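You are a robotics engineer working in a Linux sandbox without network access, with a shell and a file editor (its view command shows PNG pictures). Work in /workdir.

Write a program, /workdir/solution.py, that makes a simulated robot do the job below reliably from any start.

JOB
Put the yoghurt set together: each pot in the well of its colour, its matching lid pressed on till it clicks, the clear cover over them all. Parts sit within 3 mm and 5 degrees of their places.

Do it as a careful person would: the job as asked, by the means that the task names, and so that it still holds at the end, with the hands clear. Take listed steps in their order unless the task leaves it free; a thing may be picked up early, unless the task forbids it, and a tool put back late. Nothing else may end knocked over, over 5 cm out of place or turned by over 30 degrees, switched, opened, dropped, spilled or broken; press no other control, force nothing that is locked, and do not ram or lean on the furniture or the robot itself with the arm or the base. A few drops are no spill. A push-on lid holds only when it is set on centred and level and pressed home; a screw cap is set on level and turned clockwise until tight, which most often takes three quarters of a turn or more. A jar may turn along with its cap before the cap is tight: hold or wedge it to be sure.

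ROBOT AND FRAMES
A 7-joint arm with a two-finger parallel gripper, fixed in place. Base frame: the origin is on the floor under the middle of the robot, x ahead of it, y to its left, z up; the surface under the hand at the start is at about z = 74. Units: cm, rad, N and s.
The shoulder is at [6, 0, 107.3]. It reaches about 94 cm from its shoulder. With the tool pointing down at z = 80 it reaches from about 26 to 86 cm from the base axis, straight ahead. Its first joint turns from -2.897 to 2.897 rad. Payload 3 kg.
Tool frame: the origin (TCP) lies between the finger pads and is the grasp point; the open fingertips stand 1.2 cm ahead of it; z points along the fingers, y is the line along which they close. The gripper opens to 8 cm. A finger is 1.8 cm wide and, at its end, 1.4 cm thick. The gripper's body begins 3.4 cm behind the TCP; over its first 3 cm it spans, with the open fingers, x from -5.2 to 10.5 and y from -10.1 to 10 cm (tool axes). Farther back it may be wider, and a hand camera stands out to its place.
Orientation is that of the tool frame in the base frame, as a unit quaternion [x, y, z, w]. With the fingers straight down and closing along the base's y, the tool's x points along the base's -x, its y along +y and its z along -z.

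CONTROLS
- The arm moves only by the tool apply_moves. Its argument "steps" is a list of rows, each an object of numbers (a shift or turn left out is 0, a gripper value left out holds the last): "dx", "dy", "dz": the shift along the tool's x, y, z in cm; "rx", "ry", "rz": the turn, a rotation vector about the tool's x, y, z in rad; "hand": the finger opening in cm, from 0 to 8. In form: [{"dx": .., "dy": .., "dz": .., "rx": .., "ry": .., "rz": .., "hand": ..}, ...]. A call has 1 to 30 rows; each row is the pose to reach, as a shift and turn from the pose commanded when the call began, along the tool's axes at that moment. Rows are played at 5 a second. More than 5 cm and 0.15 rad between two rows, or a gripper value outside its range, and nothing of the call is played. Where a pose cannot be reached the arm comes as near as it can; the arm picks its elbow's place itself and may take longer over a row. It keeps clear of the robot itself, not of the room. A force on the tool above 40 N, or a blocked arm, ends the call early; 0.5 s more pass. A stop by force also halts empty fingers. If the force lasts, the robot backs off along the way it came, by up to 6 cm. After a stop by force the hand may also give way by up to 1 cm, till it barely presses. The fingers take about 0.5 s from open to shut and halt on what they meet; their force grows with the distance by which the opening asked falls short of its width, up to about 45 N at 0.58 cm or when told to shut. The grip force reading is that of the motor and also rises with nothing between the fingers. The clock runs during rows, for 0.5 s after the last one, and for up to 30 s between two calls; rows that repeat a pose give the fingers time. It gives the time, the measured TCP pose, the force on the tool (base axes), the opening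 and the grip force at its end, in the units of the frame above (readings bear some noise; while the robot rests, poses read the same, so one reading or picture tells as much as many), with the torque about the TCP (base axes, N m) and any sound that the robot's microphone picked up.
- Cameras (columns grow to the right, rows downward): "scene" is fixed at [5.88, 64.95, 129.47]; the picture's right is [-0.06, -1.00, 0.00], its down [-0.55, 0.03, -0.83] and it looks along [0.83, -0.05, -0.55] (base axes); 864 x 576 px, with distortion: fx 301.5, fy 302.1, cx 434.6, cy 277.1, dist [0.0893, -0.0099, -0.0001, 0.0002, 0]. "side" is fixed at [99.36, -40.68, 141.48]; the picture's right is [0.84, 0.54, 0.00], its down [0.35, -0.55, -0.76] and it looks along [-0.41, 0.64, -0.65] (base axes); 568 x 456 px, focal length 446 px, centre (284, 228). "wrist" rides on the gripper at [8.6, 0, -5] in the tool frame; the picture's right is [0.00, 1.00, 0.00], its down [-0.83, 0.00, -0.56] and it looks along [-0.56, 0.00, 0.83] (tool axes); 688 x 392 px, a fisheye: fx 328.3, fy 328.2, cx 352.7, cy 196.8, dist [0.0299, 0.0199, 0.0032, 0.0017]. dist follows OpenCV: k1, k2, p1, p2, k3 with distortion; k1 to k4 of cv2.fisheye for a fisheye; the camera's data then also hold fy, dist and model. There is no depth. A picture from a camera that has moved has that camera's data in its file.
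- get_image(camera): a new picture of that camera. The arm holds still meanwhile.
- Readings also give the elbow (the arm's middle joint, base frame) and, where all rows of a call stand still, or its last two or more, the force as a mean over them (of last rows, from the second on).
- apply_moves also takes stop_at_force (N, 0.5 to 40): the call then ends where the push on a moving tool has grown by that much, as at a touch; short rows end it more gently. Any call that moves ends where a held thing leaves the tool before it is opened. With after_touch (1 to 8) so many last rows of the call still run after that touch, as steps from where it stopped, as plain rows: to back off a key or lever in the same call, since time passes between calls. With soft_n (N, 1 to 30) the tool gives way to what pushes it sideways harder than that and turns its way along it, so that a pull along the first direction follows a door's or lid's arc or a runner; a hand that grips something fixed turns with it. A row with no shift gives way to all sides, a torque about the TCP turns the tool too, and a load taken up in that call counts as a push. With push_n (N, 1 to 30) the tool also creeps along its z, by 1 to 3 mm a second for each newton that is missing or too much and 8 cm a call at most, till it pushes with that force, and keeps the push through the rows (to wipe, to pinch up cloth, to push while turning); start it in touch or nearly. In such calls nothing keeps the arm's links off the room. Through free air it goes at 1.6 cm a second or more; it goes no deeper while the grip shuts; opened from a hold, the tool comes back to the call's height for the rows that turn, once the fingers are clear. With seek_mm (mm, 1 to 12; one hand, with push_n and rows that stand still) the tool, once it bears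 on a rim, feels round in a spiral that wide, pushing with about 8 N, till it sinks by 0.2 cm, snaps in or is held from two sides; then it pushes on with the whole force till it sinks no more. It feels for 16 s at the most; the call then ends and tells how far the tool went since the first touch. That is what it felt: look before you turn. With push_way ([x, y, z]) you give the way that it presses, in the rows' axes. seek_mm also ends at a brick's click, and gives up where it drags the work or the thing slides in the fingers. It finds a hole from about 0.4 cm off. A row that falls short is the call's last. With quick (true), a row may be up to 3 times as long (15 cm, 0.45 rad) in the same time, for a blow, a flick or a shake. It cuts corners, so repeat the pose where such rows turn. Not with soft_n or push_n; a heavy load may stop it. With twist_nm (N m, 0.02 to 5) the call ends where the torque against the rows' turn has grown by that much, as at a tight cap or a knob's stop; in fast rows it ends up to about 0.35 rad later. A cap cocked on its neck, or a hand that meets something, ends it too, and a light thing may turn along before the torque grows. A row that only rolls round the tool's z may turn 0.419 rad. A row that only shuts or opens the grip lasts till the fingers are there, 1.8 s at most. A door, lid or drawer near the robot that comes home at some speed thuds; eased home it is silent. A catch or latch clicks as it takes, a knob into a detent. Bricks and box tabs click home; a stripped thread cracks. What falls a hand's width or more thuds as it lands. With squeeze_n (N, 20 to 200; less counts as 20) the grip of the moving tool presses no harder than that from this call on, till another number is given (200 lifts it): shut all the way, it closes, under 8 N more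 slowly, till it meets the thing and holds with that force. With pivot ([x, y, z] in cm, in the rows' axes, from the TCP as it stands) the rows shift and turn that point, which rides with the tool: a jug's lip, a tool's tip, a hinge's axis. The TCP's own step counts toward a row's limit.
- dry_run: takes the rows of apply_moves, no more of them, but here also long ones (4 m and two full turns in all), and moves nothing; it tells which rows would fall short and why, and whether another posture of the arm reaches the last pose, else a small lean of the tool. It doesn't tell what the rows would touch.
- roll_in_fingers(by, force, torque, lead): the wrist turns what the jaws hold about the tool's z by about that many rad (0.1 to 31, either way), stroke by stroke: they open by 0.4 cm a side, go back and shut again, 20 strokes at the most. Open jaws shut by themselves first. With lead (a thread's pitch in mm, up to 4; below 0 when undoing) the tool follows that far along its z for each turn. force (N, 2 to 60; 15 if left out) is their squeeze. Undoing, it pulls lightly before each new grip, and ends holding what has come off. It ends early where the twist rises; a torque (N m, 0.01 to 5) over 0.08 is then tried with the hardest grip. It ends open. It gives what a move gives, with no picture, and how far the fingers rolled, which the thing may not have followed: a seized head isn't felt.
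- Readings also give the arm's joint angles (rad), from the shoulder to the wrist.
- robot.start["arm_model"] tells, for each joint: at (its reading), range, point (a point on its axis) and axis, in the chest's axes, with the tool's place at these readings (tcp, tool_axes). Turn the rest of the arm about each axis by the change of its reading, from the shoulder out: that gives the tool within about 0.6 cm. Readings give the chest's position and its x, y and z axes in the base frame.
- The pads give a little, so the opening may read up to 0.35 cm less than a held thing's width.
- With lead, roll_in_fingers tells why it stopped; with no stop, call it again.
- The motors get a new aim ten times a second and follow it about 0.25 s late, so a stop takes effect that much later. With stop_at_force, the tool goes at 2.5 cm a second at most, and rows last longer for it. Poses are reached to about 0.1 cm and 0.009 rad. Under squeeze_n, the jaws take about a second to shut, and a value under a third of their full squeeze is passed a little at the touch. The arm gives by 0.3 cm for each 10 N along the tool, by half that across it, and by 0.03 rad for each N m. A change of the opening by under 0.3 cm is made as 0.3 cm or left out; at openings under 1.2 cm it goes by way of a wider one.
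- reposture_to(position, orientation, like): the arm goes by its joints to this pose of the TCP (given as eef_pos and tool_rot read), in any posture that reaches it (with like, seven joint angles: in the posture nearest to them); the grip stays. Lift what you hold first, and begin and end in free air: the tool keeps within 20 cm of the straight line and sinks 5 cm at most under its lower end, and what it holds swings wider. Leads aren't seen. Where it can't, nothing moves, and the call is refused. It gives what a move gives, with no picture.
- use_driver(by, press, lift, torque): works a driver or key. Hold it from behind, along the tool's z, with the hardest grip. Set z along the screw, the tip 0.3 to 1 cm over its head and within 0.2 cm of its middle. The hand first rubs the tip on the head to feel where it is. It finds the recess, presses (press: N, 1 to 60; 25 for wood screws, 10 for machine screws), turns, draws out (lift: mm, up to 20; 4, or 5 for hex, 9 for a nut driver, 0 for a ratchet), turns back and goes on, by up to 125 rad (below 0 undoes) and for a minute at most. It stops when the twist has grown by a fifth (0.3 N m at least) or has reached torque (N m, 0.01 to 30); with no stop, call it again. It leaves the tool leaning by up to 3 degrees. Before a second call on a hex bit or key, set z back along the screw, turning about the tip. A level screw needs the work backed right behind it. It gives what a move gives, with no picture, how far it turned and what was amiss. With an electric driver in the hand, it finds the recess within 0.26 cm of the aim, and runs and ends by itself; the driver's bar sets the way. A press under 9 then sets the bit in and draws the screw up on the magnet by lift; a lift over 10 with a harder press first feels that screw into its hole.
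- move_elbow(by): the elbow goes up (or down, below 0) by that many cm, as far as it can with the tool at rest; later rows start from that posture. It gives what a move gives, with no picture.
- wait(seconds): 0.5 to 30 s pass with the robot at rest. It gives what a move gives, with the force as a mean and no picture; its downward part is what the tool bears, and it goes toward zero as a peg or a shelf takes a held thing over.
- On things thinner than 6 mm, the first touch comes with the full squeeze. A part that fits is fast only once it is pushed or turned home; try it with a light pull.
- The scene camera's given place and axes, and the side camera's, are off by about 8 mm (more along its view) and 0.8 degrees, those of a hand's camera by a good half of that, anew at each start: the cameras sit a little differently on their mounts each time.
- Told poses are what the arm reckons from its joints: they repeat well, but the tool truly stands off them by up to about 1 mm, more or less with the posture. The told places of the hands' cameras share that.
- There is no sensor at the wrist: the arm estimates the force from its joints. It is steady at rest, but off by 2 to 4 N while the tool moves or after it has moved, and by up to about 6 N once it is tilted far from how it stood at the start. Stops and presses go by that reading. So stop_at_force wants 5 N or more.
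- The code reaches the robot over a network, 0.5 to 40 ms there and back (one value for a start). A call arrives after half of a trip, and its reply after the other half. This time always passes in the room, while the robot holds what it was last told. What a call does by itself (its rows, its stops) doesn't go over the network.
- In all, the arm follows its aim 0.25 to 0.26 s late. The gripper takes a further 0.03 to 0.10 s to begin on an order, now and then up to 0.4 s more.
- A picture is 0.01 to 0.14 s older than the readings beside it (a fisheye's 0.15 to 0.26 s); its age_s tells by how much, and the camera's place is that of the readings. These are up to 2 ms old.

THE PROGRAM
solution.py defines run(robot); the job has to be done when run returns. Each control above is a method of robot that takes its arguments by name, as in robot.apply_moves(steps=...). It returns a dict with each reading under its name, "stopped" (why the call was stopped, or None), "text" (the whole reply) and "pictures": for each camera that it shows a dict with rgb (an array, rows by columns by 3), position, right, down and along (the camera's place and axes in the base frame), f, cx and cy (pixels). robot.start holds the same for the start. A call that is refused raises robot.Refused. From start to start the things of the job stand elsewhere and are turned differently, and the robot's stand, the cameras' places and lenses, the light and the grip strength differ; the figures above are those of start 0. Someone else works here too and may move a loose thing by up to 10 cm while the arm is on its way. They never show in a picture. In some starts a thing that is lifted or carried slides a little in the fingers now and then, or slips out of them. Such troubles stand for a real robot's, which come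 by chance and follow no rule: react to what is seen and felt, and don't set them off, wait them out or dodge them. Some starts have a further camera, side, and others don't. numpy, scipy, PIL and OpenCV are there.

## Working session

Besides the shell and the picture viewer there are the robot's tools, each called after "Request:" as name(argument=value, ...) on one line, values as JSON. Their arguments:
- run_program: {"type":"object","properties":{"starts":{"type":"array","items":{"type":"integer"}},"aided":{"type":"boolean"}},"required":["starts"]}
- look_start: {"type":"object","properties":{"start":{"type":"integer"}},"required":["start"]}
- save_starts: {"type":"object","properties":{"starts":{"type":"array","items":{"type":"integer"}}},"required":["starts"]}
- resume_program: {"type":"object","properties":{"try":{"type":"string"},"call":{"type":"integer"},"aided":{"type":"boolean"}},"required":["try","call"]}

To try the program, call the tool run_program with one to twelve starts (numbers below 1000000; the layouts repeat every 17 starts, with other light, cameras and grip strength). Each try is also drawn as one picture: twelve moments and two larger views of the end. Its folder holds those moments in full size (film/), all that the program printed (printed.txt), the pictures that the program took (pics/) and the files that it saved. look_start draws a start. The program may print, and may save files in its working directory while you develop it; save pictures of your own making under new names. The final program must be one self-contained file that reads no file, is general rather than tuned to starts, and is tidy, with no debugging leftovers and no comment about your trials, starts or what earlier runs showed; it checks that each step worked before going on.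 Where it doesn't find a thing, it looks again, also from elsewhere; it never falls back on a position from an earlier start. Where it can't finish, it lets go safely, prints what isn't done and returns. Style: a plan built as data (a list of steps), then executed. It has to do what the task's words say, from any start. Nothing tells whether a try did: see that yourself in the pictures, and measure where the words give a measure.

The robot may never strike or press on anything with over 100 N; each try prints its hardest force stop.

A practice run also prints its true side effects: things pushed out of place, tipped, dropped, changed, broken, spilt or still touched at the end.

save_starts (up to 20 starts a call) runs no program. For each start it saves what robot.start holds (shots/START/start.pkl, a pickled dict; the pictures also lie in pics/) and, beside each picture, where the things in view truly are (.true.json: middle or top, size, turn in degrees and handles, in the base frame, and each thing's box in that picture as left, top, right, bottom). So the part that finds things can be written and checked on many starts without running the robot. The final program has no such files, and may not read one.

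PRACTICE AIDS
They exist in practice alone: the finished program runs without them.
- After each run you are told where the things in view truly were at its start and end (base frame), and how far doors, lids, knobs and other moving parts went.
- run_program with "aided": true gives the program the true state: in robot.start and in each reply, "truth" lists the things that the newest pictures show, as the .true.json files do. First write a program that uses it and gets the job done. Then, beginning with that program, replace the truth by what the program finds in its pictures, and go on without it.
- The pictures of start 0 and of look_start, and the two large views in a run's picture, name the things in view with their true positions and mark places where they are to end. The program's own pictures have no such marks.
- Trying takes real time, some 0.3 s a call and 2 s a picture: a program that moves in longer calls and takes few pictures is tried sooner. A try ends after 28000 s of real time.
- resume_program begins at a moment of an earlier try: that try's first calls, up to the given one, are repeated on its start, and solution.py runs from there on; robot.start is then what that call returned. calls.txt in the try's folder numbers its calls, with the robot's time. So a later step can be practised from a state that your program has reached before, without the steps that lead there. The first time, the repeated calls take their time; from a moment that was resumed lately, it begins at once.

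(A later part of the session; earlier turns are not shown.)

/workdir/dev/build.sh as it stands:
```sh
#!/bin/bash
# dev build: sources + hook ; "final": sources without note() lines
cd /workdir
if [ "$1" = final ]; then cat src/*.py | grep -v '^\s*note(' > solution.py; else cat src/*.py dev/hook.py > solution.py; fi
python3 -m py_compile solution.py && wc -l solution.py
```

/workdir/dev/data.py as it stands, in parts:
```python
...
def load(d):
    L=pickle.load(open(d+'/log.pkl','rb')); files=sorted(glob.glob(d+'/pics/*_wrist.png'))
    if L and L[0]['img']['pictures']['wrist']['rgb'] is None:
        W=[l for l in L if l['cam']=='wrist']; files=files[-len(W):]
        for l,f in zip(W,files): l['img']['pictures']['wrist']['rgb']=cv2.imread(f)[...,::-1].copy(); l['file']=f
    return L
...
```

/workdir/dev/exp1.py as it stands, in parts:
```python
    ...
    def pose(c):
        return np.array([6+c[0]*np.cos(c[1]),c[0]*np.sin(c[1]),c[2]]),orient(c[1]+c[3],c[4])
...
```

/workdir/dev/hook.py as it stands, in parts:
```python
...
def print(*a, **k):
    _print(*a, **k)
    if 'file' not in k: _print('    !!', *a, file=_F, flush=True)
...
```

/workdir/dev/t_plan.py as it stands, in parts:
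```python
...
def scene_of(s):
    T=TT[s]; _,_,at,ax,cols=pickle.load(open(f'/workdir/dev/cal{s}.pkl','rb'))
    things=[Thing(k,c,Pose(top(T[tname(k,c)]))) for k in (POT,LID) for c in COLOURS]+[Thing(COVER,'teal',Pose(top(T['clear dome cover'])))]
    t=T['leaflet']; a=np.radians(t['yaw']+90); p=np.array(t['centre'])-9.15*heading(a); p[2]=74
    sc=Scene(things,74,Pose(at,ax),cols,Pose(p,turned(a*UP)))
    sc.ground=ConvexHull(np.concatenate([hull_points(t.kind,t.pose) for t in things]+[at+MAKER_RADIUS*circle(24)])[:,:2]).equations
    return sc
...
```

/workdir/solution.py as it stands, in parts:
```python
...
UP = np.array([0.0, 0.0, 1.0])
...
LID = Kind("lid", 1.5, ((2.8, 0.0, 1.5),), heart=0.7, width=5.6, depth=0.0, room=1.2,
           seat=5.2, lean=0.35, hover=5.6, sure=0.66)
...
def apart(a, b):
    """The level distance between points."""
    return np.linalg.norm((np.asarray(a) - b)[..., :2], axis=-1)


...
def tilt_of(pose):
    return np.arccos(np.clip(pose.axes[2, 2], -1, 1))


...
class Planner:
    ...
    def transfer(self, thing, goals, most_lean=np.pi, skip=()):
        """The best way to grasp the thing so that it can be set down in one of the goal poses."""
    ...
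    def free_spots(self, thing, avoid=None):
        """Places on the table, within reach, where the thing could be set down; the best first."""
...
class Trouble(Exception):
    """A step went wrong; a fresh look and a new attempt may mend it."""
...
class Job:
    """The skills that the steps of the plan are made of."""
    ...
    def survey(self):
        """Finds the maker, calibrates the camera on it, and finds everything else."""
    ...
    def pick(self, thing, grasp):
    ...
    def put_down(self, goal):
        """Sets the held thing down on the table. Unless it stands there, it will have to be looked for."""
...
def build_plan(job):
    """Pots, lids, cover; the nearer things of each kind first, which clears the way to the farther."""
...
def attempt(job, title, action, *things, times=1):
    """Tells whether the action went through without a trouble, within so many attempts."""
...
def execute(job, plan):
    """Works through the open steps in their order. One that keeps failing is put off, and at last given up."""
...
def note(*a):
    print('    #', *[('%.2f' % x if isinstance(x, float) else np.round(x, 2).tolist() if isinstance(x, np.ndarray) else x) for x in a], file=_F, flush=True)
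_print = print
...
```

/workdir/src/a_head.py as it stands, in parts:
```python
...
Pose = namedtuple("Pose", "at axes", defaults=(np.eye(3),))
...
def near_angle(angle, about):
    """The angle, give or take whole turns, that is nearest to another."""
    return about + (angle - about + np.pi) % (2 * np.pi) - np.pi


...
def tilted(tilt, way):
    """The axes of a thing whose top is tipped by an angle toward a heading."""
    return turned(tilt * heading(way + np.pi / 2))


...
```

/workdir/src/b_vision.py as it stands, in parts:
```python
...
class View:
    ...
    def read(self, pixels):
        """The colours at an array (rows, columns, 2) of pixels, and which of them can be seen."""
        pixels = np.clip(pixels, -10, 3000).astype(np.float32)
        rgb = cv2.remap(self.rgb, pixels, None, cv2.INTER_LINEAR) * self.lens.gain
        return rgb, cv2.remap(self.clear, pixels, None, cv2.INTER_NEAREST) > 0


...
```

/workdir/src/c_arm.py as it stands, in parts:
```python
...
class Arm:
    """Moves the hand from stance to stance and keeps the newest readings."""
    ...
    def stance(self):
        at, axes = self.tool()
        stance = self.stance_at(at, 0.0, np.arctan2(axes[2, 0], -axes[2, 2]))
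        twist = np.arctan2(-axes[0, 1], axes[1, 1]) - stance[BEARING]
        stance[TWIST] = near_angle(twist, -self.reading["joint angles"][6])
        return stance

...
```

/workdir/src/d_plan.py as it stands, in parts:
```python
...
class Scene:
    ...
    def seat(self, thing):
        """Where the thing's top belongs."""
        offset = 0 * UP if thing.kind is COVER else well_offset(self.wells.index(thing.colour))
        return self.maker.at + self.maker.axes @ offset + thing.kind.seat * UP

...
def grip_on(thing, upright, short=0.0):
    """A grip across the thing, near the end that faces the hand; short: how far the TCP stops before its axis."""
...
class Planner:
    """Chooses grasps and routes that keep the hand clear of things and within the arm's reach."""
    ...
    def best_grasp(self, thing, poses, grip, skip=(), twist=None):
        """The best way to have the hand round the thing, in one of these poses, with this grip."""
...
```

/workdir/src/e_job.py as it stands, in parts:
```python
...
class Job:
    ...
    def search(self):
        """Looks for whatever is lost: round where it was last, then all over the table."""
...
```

Request:
run_program(starts=[49,53,54,55,58,60,61,63], aided=true)

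```text
start 49: the program ran to its end; ended at 1068 s after 541 calls; force stops 0; side effects: none; picture: runs/015_start49/film.png
truly, at the start (base frame, cm): yoghurt maker middle [69.2, 30.4, 76.7], turned -44.0 degrees; red stoneware pot middle [58.7, 46.4, 77.5], turned 94.0 degrees; orange stoneware pot middle [81.4, 43.6, 77.5], turned 128.0 degrees; yellow stoneware pot middle [31.7, 55.5, 77.5], turned -129.0 degrees; green stoneware pot middle [40.8, 65.2, 77.5], turned -153.0 degrees; blue stoneware pot middle [51.4, 36.5, 77.5], turned -122.0 degrees; purple stoneware pot middle [62.1, 56.5, 77.5], turned 112.0 degrees; clear dome cover middle [90.9, 15.2, 78.9], turned -39.0 degrees; red pot lid middle [64.9, 10.4, 74.7], turned -164.0 degrees; orange pot lid middle [36.0, 42.3, 74.7], turned -95.0 degrees; yellow pot lid middle [73.9, 50.2, 74.7], turned 121.0 degrees; green pot lid middle [86.8, -9.9, 74.7], turned 56.0 degrees; blue pot lid middle [83.3, -1.6, 74.7], turned 150.0 degrees; purple pot lid middle [45.0, 46.2, 74.7], turned -136.0 degrees
truly, at the end (base frame, cm): yoghurt maker middle [69.2, 30.4, 76.7], turned -44.0 degrees; red stoneware pot middle [62.4, 28.5, 80.8], turned 80.0 degrees; orange stoneware pot middle [67.5, 23.5, 80.8], turned 86.0 degrees; yellow stoneware pot middle [74.5, 25.5, 80.8], turned -174.0 degrees; green stoneware pot middle [76.2, 32.5, 80.8], turned -166.0 degrees; blue stoneware pot middle [71.0, 37.4, 80.8], turned -132.0 degrees; purple stoneware pot middle [64.0, 35.4, 80.8], turned 55.0 degrees; clear dome cover middle [43.6, 47.0, 78.9], turned 2.0 degrees; red pot lid middle [62.4, 28.5, 84.0], turned -29.0 degrees; orange pot lid middle [67.5, 23.5, 84.0], turned -163.0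 degrees; yellow pot lid middle [74.5, 25.5, 84.0], turned 106.0 degrees; green pot lid middle [76.2, 32.5, 84.0], turned -168.0 degrees; blue pot lid middle [71.0, 37.4, 84.0], turned -2.0 degrees; purple pot lid middle [68.3, 29.1, 80.3], turned -67.0 degrees
Not done: press the purple lid on; put the cover on
real 1583 s, cpu 304 s, calls 540, pictures 204
VERDICT [('purple pot lid', [4.1, 3.88, -3.7], 180), ('cover', [-25.6, 16.6, -4.5], 0)]

start 53: the program ran to its end; ended at 524 s after 269 calls; force stops 0; side effects: none; picture: runs/015_start53/film.png
truly, at the start (base frame, cm): yoghurt maker middle [44.6, 36.6, 76.7], turned -49.0 degrees; red stoneware pot middle [30.7, 62.9, 77.5], turned 8.0 degrees; orange stoneware pot middle [22.5, 72.2, 77.5], turned -29.0 degrees; yellow stoneware pot middle [9.7, 71.5, 77.5], turned 152.0 degrees; green stoneware pot middle [20.0, 82.4, 77.5], turned 171.0 degrees; blue stoneware pot middle [39.7, 59.4, 77.5], turned 131.0 degrees; purple stoneware pot middle [61.8, 43.0, 77.5], turned -13.0 degrees; clear dome cover middle [65.6, 14.3, 78.9], turned -59.0 degrees; red pot lid middle [35.5, 19.9, 74.7], turned 32.0 degrees; orange pot lid middle [16.6, 57.5, 74.7], turned 85.0 degrees; yellow pot lid middle [26.1, 52.8, 74.7], turned -65.0 degrees; green pot lid middle [55.7, -2.9, 74.7], turned -62.0 degrees; blue pot lid middle [47.8, 3.8, 74.7], turned -3.0 degrees; purple pot lid middle [37.1, 70.9, 74.7], turned -174.0 degrees
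truly, at the end (base frame, cm): yoghurt maker middle [44.6, 36.6, 76.7], turned -49.0 degrees; red stoneware pot middle [37.6, 35.3, 80.8], turned -12.0 degrees; orange stoneware pot middle [42.1, 29.9, 80.8], turned -113.0 degrees; yellow stoneware pot middle [49.3, 31.1, 80.8], turned 101.0 degrees; green stoneware pot middle [51.7, 37.9, 80.8], turned -165.0 degrees; blue stoneware pot middle [47.0, 43.5, 80.8], turned 116.0 degrees; purple stoneware pot middle [39.9, 42.1, 80.8], turned -11.0 degrees; clear dome cover middle [44.7, 36.6, 83.4], turned -30.0 degrees; red pot lid middle [37.6, 35.3, 84.0], turned 40.0 degrees; orange pot lid middle [42.1, 29.9, 84.0], turned -81.0 degrees; yellow pot lid middle [49.3, 31.1, 84.0], turned -126.0 degrees; green pot lid middle [51.7, 37.9, 84.0], turned 16.0 degrees; blue pot lid middle [47.0, 43.5, 84.0], turned -26.0 degrees; purple pot lid middle [39.9, 42.1, 84.0], turned 166.0 degrees
The set is together.
real 854 s, cpu 50 s, calls 268, pictures 80
VERDICT ok

start 54: the program ran to its end; ended at 1076 s after 487 calls; force stops 0; side effects: none; picture: runs/015_start54/film.png
truly, at the start (base frame, cm): yoghurt maker middle [51.2, 9.0, 76.7], turned -89.0 degrees; red stoneware pot middle [27.9, 24.1, 77.5], turned 91.0 degrees; orange stoneware pot middle [61.3, 37.1, 77.5], turned 147.0 degrees; yellow stoneware pot middle [36.0, 55.2, 77.5], turned -91.0 degrees; green stoneware pot middle [44.3, 54.9, 77.5], turned 31.0 degrees; blue stoneware pot middle [52.6, 33.4, 77.5], turned 2.0 degrees; purple stoneware pot middle [38.8, 35.6, 77.5], turned -82.0 degrees; clear dome cover middle [62.7, -18.2, 78.9], turned -156.0 degrees; red pot lid middle [34.5, -5.6, 74.7], turned 172.0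 degrees; orange pot lid middle [78.1, 44.3, 74.7], turned 119.0 degrees; yellow pot lid middle [32.0, 8.2, 74.7], turned 81.0 degrees; green pot lid middle [50.8, -40.3, 74.7], turned 68.0 degrees; blue pot lid middle [44.7, -28.5, 74.7], turned -41.0 degrees; purple pot lid middle [38.9, 26.8, 74.7], turned 37.0 degrees; leaflet middle [84.6, 4.6, 87.3], turned -78.0 degrees
truly, at the end (base frame, cm): yoghurt maker middle [51.2, 9.0, 76.7], turned -89.0 degrees; red stoneware pot middle [44.9, 12.5, 80.8], turned -150.0 degrees; orange stoneware pot middle [45.1, 5.4, 80.8], turned -165.0 degrees; yellow stoneware pot middle [51.4, 1.9, 80.8], turned -148.0 degrees; green stoneware pot middle [57.6, 5.4, 80.8], turned 35.0 degrees; blue stoneware pot middle [57.5, 12.7, 80.8], turned -49.0 degrees; purple stoneware pot middle [51.1, 16.3, 80.8], turned -110.0 degrees; clear dome cover middle [51.2, 9.0, 83.4], turned -110.0 degrees; red pot lid middle [44.9, 12.5, 84.0], turned -145.0 degrees; orange pot lid middle [45.1, 5.4, 84.0], turned 25.0 degrees; yellow pot lid middle [51.4, 1.9, 84.0], turned 55.0 degrees; green pot lid middle [57.6, 5.4, 84.0], turned 166.0 degrees; blue pot lid middle [57.5, 12.7, 84.0], turned 44.0 degrees; purple pot lid middle [51.1, 16.3, 84.0], turned -41.0 degrees
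The set is together.
real 1688 s, cpu 325 s, calls 486, pictures 169
VERDICT ok

start 55: the program ran to its end; ended at 1224 s after 559 calls; force stops 0; side effects: none; picture: runs/015_start55/film.png
truly, at the start (base frame, cm): yoghurt maker middle [40.3, 64.9, 76.7], turned 179.0 degrees; red stoneware pot middle [-4.2, 58.3, 77.5], turned 83.0 degrees; orange stoneware pot middle [5.5, 82.3, 77.5], turned 45.0 degrees; yellow stoneware pot middle [15.9, 45.1, 77.5], turned -175.0 degrees; green stoneware pot middle [8.1, 73.6, 77.5], turned -164.0 degrees; blue stoneware pot middle [18.3, 54.8, 77.5], turned -44.0 degrees; purple stoneware pot middle [16.1, 68.1, 77.5], turned -52.0 degrees; clear dome cover middle [69.9, 57.4, 78.9], turned -13.0 degrees; red pot lid middle [48.1, 46.3, 74.7], turned 100.0 degrees; orange pot lid middle [36.9, 47.6, 74.7], turned -173.0 degrees; yellow pot lid middle [5.8, 65.5, 74.7], turned 74.0 degrees; green pot lid middle [78.9, 36.9, 74.7], turned -52.0 degrees; blue pot lid middle [64.5, 38.7, 74.7], turned 158.0 degrees; purple pot lid middle [7.1, 48.3, 74.7], turned 164.0 degrees
truly, at the end (base frame, cm): yoghurt maker middle [40.3, 64.9, 76.7], turned 179.0 degrees; red stoneware pot middle [44.1, 71.2, 80.8], turned -129.0 degrees; orange stoneware pot middle [12.4, 79.4, 76.5], turned 67.0 degrees; yellow stoneware pot middle [36.8, 71.2, 80.8], turned 121.0 degrees; green stoneware pot middle [36.6, 58.9, 80.8], turned -132.0 degrees; blue stoneware pot middle [43.8, 58.7, 80.8], turned -63.0 degrees; purple stoneware pot middle [47.5, 64.8, 80.8], turned -71.0 degrees; clear dome cover middle [69.9, 57.4, 78.9], turned -13.0 degrees; red pot lid middle [44.1, 71.2, 84.0], turned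 166.0 degrees; orange pot lid middle [36.8, 71.2, 84.0], turned 132.0 degrees; yellow pot lid middle [17.8, 66.4, 74.7], turned -26.0 degrees; green pot lid middle [46.2, 44.0, 74.7], turned -161.0 degrees; blue pot lid middle [58.2, 39.4, 74.7], turned 112.0 degrees; purple pot lid middle [47.5, 64.8, 84.0], turned 161.0 degrees
Not done: set the yellow pot in its well; press the yellow lid on; press the blue lid on; press the green lid on; put the cover on
real 1953 s, cpu 351 s, calls 558, pictures 174
VERDICT [('orange stoneware pot', [-21.73, 10.79, -4.3], 90), ('yellow pot lid', [-15.3, 1.37, -9.3], 0), ('green pot lid', [2.41, -14.6, -9.3], 180), ('blue pot lid', [14.41, -19.2, -9.3], 180), ('cover', [29.6, -7.5, -4.5], 0)]

start 58: the program ran to its end; ended at 646 s after 341 calls; force stops 0; side effects: none; picture: runs/015_start58/film.png
truly, at the start (base frame, cm): yoghurt maker middle [61.0, 37.8, 76.7], turned -28.0 degrees; red stoneware pot middle [25.3, 62.1, 77.5], turned 45.0 degrees; orange stoneware pot middle [38.7, 50.7, 77.5], turned 39.0 degrees; yellow stoneware pot middle [20.0, 47.5, 77.5], turned -101.0 degrees; green stoneware pot middle [32.8, 68.9, 77.5], turned -79.0 degrees; blue stoneware pot middle [37.4, 42.2, 77.5], turned -32.0 degrees; purple stoneware pot middle [26.9, 41.5, 77.5], turned -169.0 degrees; clear dome cover middle [94.6, 18.8, 78.9], turned 134.0 degrees; red pot lid middle [54.1, 17.9, 74.7], turned -28.0 degrees; orange pot lid middle [47.8, 24.4, 74.7], turned -35.0 degrees; yellow pot lid middle [37.8, 31.6, 74.7], turned 51.0 degrees; green pot lid middle [85.0, -1.4, 74.7], turned -147.0 degrees; blue pot lid middle [71.5, 19.1, 74.7], turned -15.0 degrees; purple pot lid middle [51.0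, 56.1, 74.7], turned -146.0 degrees
truly, at the end (base frame, cm): yoghurt maker middle [61.0, 37.8, 76.7], turned -28.0 degrees; red stoneware pot middle [55.0, 34.0, 80.8], turned -148.0 degrees; orange stoneware pot middle [61.3, 30.5, 80.8], turned 11.0 degrees; yellow stoneware pot middle [67.5, 34.4, 80.8], turned -156.0 degrees; green stoneware pot middle [67.2, 41.6, 80.8], turned -113.0 degrees; blue stoneware pot middle [60.9, 45.0, 80.8], turned -46.0 degrees; purple stoneware pot middle [54.8, 41.3, 80.8], turned 168.0 degrees; clear dome cover middle [94.6, 18.8, 78.9], turned 134.0 degrees; red pot lid middle [55.0, 34.0, 84.0], turned 85.0 degrees; orange pot lid middle [61.3, 30.5, 84.0], turned -108.0 degrees; yellow pot lid middle [67.5, 34.4, 84.0], turned 69.0 degrees; green pot lid middle [67.2, 41.6, 84.0], turned -47.0 degrees; blue pot lid middle [60.9, 45.0, 84.0], turned 43.0 degrees; purple pot lid middle [46.1, 55.8, 74.7], turned 152.0 degrees
Not done: press the purple lid on; put the cover on
real 1041 s, cpu 56 s, calls 340, pictures 92
VERDICT [('purple pot lid', [-11.08, 11.89, -9.3], 180), ('cover', [33.6, -19.0, -4.5], 0)]

start 60: the program ran to its end; ended at 573 s after 288 calls; force stops 0; side effects: none; picture: runs/015_start60/film.png
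truly, at the start (base frame, cm): yoghurt maker middle [55.1, 19.6, 76.7], turned -55.0 degrees; red stoneware pot middle [30.7, 45.3, 77.5], turned -52.0 degrees; orange stoneware pot middle [25.2, 39.1, 77.5], turned -95.0 degrees; yellow stoneware pot middle [28.7, 61.6, 77.5], turned 166.0 degrees; green stoneware pot middle [32.1, 23.3, 77.5], turned 30.0 degrees; blue stoneware pot middle [53.1, -1.9, 77.5], turned -76.0 degrees; purple stoneware pot middle [68.3, 33.1, 77.5], turned 59.0 degrees; clear dome cover middle [78.1, -0.4, 78.9], turned -53.0 degrees; red pot lid middle [56.4, -12.0, 74.7], turned 35.0 degrees; orange pot lid middle [44.2, 65.9, 74.7], turned -68.0 degrees; yellow pot lid middle [47.6, 37.0, 74.7], turned 30.0 degrees; green pot lid middle [63.6, -9.1, 74.7], turned -56.0 degrees; blue pot lid middle [79.4, -23.9, 74.7], turned 122.0 degrees; purple pot lid middle [50.2, 54.8, 74.7], turned -168.0 degrees
truly, at the end (base frame, cm): yoghurt maker middle [55.1, 19.6, 76.7], turned -55.0 degrees; red stoneware pot middle [47.9, 19.1, 80.8], turned -83.0 degrees; orange stoneware pot middle [52.1, 13.2, 80.8], turned -143.0 degrees; yellow stoneware pot middle [59.2, 13.7, 80.8], turned 140.0 degrees; green stoneware pot middle [62.3, 20.4, 80.8], turned -41.0 degrees; blue stoneware pot middle [58.1, 26.1, 80.8], turned -51.0 degrees; purple stoneware pot middle [51.0, 25.6, 80.8], turned 90.0 degrees; clear dome cover middle [55.2, 19.6, 83.4], turned -53.0 degrees; red pot lid middle [47.9, 19.1, 84.0], turned 137.0 degrees; orange pot lid middle [52.1, 13.2, 84.0], turned -158.0 degrees; yellow pot lid middle [59.2, 13.7, 84.0], turned 8.0 degrees; green pot lid middle [62.3, 20.4, 84.0], turned -121.0 degrees; blue pot lid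 middle [58.1, 26.1, 84.0], turned -99.0 degrees; purple pot lid middle [51.0, 25.6, 84.0], turned 170.0 degrees
The set is together.
real 872 s, cpu 54 s, calls 287, pictures 83
VERDICT ok

start 61: the program ran to its end; ended at 1345 s after 655 calls; force stops 0; side effects: none; picture: runs/015_start61/film.png
truly, at the start (base frame, cm): yoghurt maker middle [66.2, 7.6, 76.7], turned 36.0 degrees; red stoneware pot middle [42.4, 18.3, 77.5], turned -170.0 degrees; orange stoneware pot middle [72.4, 29.9, 77.5], turned -59.0 degrees; yellow stoneware pot middle [57.8, 38.8, 77.5], turned -130.0 degrees; green stoneware pot middle [58.6, 54.9, 77.5], turned -83.0 degrees; blue stoneware pot middle [55.7, 23.0, 77.5], turned 134.0 degrees; purple stoneware pot middle [44.9, 32.5, 77.5], turned -72.0 degrees; clear dome cover middle [94.8, -12.9, 78.9], turned -43.0 degrees; red pot lid middle [64.6, -14.7, 74.7], turned 118.0 degrees; orange pot lid middle [46.5, 55.6, 74.7], turned 94.0 degrees; yellow pot lid middle [62.4, 46.3, 74.7], turned 140.0 degrees; green pot lid middle [77.5, -28.9, 74.7], turned 169.0 degrees; blue pot lid middle [71.9, -20.4, 74.7], turned 130.0 degrees; purple pot lid middle [40.4, 41.9, 74.7], turned 136.0 degrees
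truly, at the end (base frame, cm): yoghurt maker middle [66.2, 7.6, 76.7], turned 36.0 degrees; red stoneware pot middle [67.0, 0.4, 80.8], turned 174.0 degrees; orange stoneware pot middle [72.9, 4.7, 80.8], turned -81.0 degrees; yellow stoneware pot middle [72.0, 11.9, 80.8], turned -139.0 degrees; green stoneware pot middle [65.6, 14.7, 80.8], turned -133.0 degrees; blue stoneware pot middle [59.7, 10.5, 80.8], turned 110.0 degrees; purple stoneware pot middle [60.4, 3.4, 80.8], turned -108.0 degrees; clear dome cover middle [94.8, -12.9, 78.9], turned -43.0 degrees; red pot lid middle [67.0, 0.4, 84.0], turned 168.0 degrees; orange pot lid middle [72.9, 4.7, 84.0], turned 118.0 degrees; yellow pot lid middle [72.0, 11.9, 84.0], turned 46.0 degrees; green pot lid middle [64.7, -14.8, 74.7], turned 54.0 degrees; blue pot lid middle [59.7, 10.5, 84.0], turned 129.0 degrees; purple pot lid middle [48.1, 21.0, 74.7], turned -66.0 degrees
Not done: press the purple lid on; press the green lid on; put the cover on
real 2121 s, cpu 328 s, calls 654, pictures 214
VERDICT [('green pot lid', [-2.25, -15.24, -9.3], 180), ('purple pot lid', [-11.52, 10.47, -9.3], 180), ('cover', [28.6, -20.5, -4.5], 0)]

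start 63: the program ran to its end; ended at 922 s after 496 calls; force stops 1, the hardest at 40 N; side effects: none; picture: runs/015_start63/film.png
truly, at the start (base frame, cm): yoghurt maker middle [51.1, 36.5, 76.7], turned 140.0 degrees; red stoneware pot middle [31.0, 24.8, 77.5], turned -57.0 degrees; orange stoneware pot middle [32.0, 57.0, 77.5], turned 156.0 degrees; yellow stoneware pot middle [26.7, 64.1, 77.5], turned 52.0 degrees; green stoneware pot middle [11.2, 55.4, 77.5], turned -119.0 degrees; blue stoneware pot middle [19.4, 34.9, 77.5], turned -149.0 degrees; purple stoneware pot middle [16.1, 45.4, 77.5], turned 149.0 degrees; clear dome cover middle [88.1, 25.4, 78.9], turned -149.0 degrees; red pot lid middle [59.2, 11.3, 74.7], turned 23.0 degrees; orange pot lid middle [26.3, 44.4, 74.7], turned -174.0 degrees; yellow pot lid middle [39.6, 52.4, 74.7], turned 36.0 degrees; green pot lid middle [79.1, 0.4, 74.7], turned -48.0 degrees; blue pot lid middle [75.1, 9.9, 74.7], turned 62.0 degrees; purple pot lid middle [40.7, 20.6, 74.7], turned 60.0 degrees
truly, at the end (base frame, cm): yoghurt maker middle [51.1, 36.5, 76.7], turned 140.0 degrees; red stoneware pot middle [57.9, 39.1, 80.8], turned -65.0 degrees; orange stoneware pot middle [52.4, 43.7, 80.8], turned 134.0 degrees; yellow stoneware pot middle [45.7, 41.1, 80.8], turned -37.0 degrees; green stoneware pot middle [44.4, 34.1, 80.8], turned -110.0 degrees; blue stoneware pot middle [49.8, 29.5, 80.8], turned 176.0 degrees; purple stoneware pot middle [56.7, 31.9, 80.8], turned 26.0 degrees; clear dome cover middle [88.1, 25.4, 78.9], turned -149.0 degrees; red pot lid middle [57.9, 39.1, 84.0], turned 1.0 degrees; orange pot lid middle [52.4, 43.7, 84.0], turned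 94.0 degrees; yellow pot lid middle [39.2, 54.5, 74.7], turned -160.0 degrees; green pot lid middle [78.2, 0.5, 74.7], turned -79.0 degrees; blue pot lid middle [31.6, 26.0, 74.7], turned -12.0 degrees; purple pot lid middle [56.7, 31.9, 84.0], turned 89.0 degrees
Not done: press the yellow lid on; press the blue lid on; press the green lid on; put the cover on
real 1452 s, cpu 73 s, calls 495, pictures 125
VERDICT [('yellow pot lid', [-9.44, 11.23, -9.3], 180), ('green pot lid', [21.58, -31.37, -9.3], 180), ('blue pot lid', [-12.73, -8.04, -9.3], 180), ('cover', [37.0, -11.1, -4.5], 0)]
```

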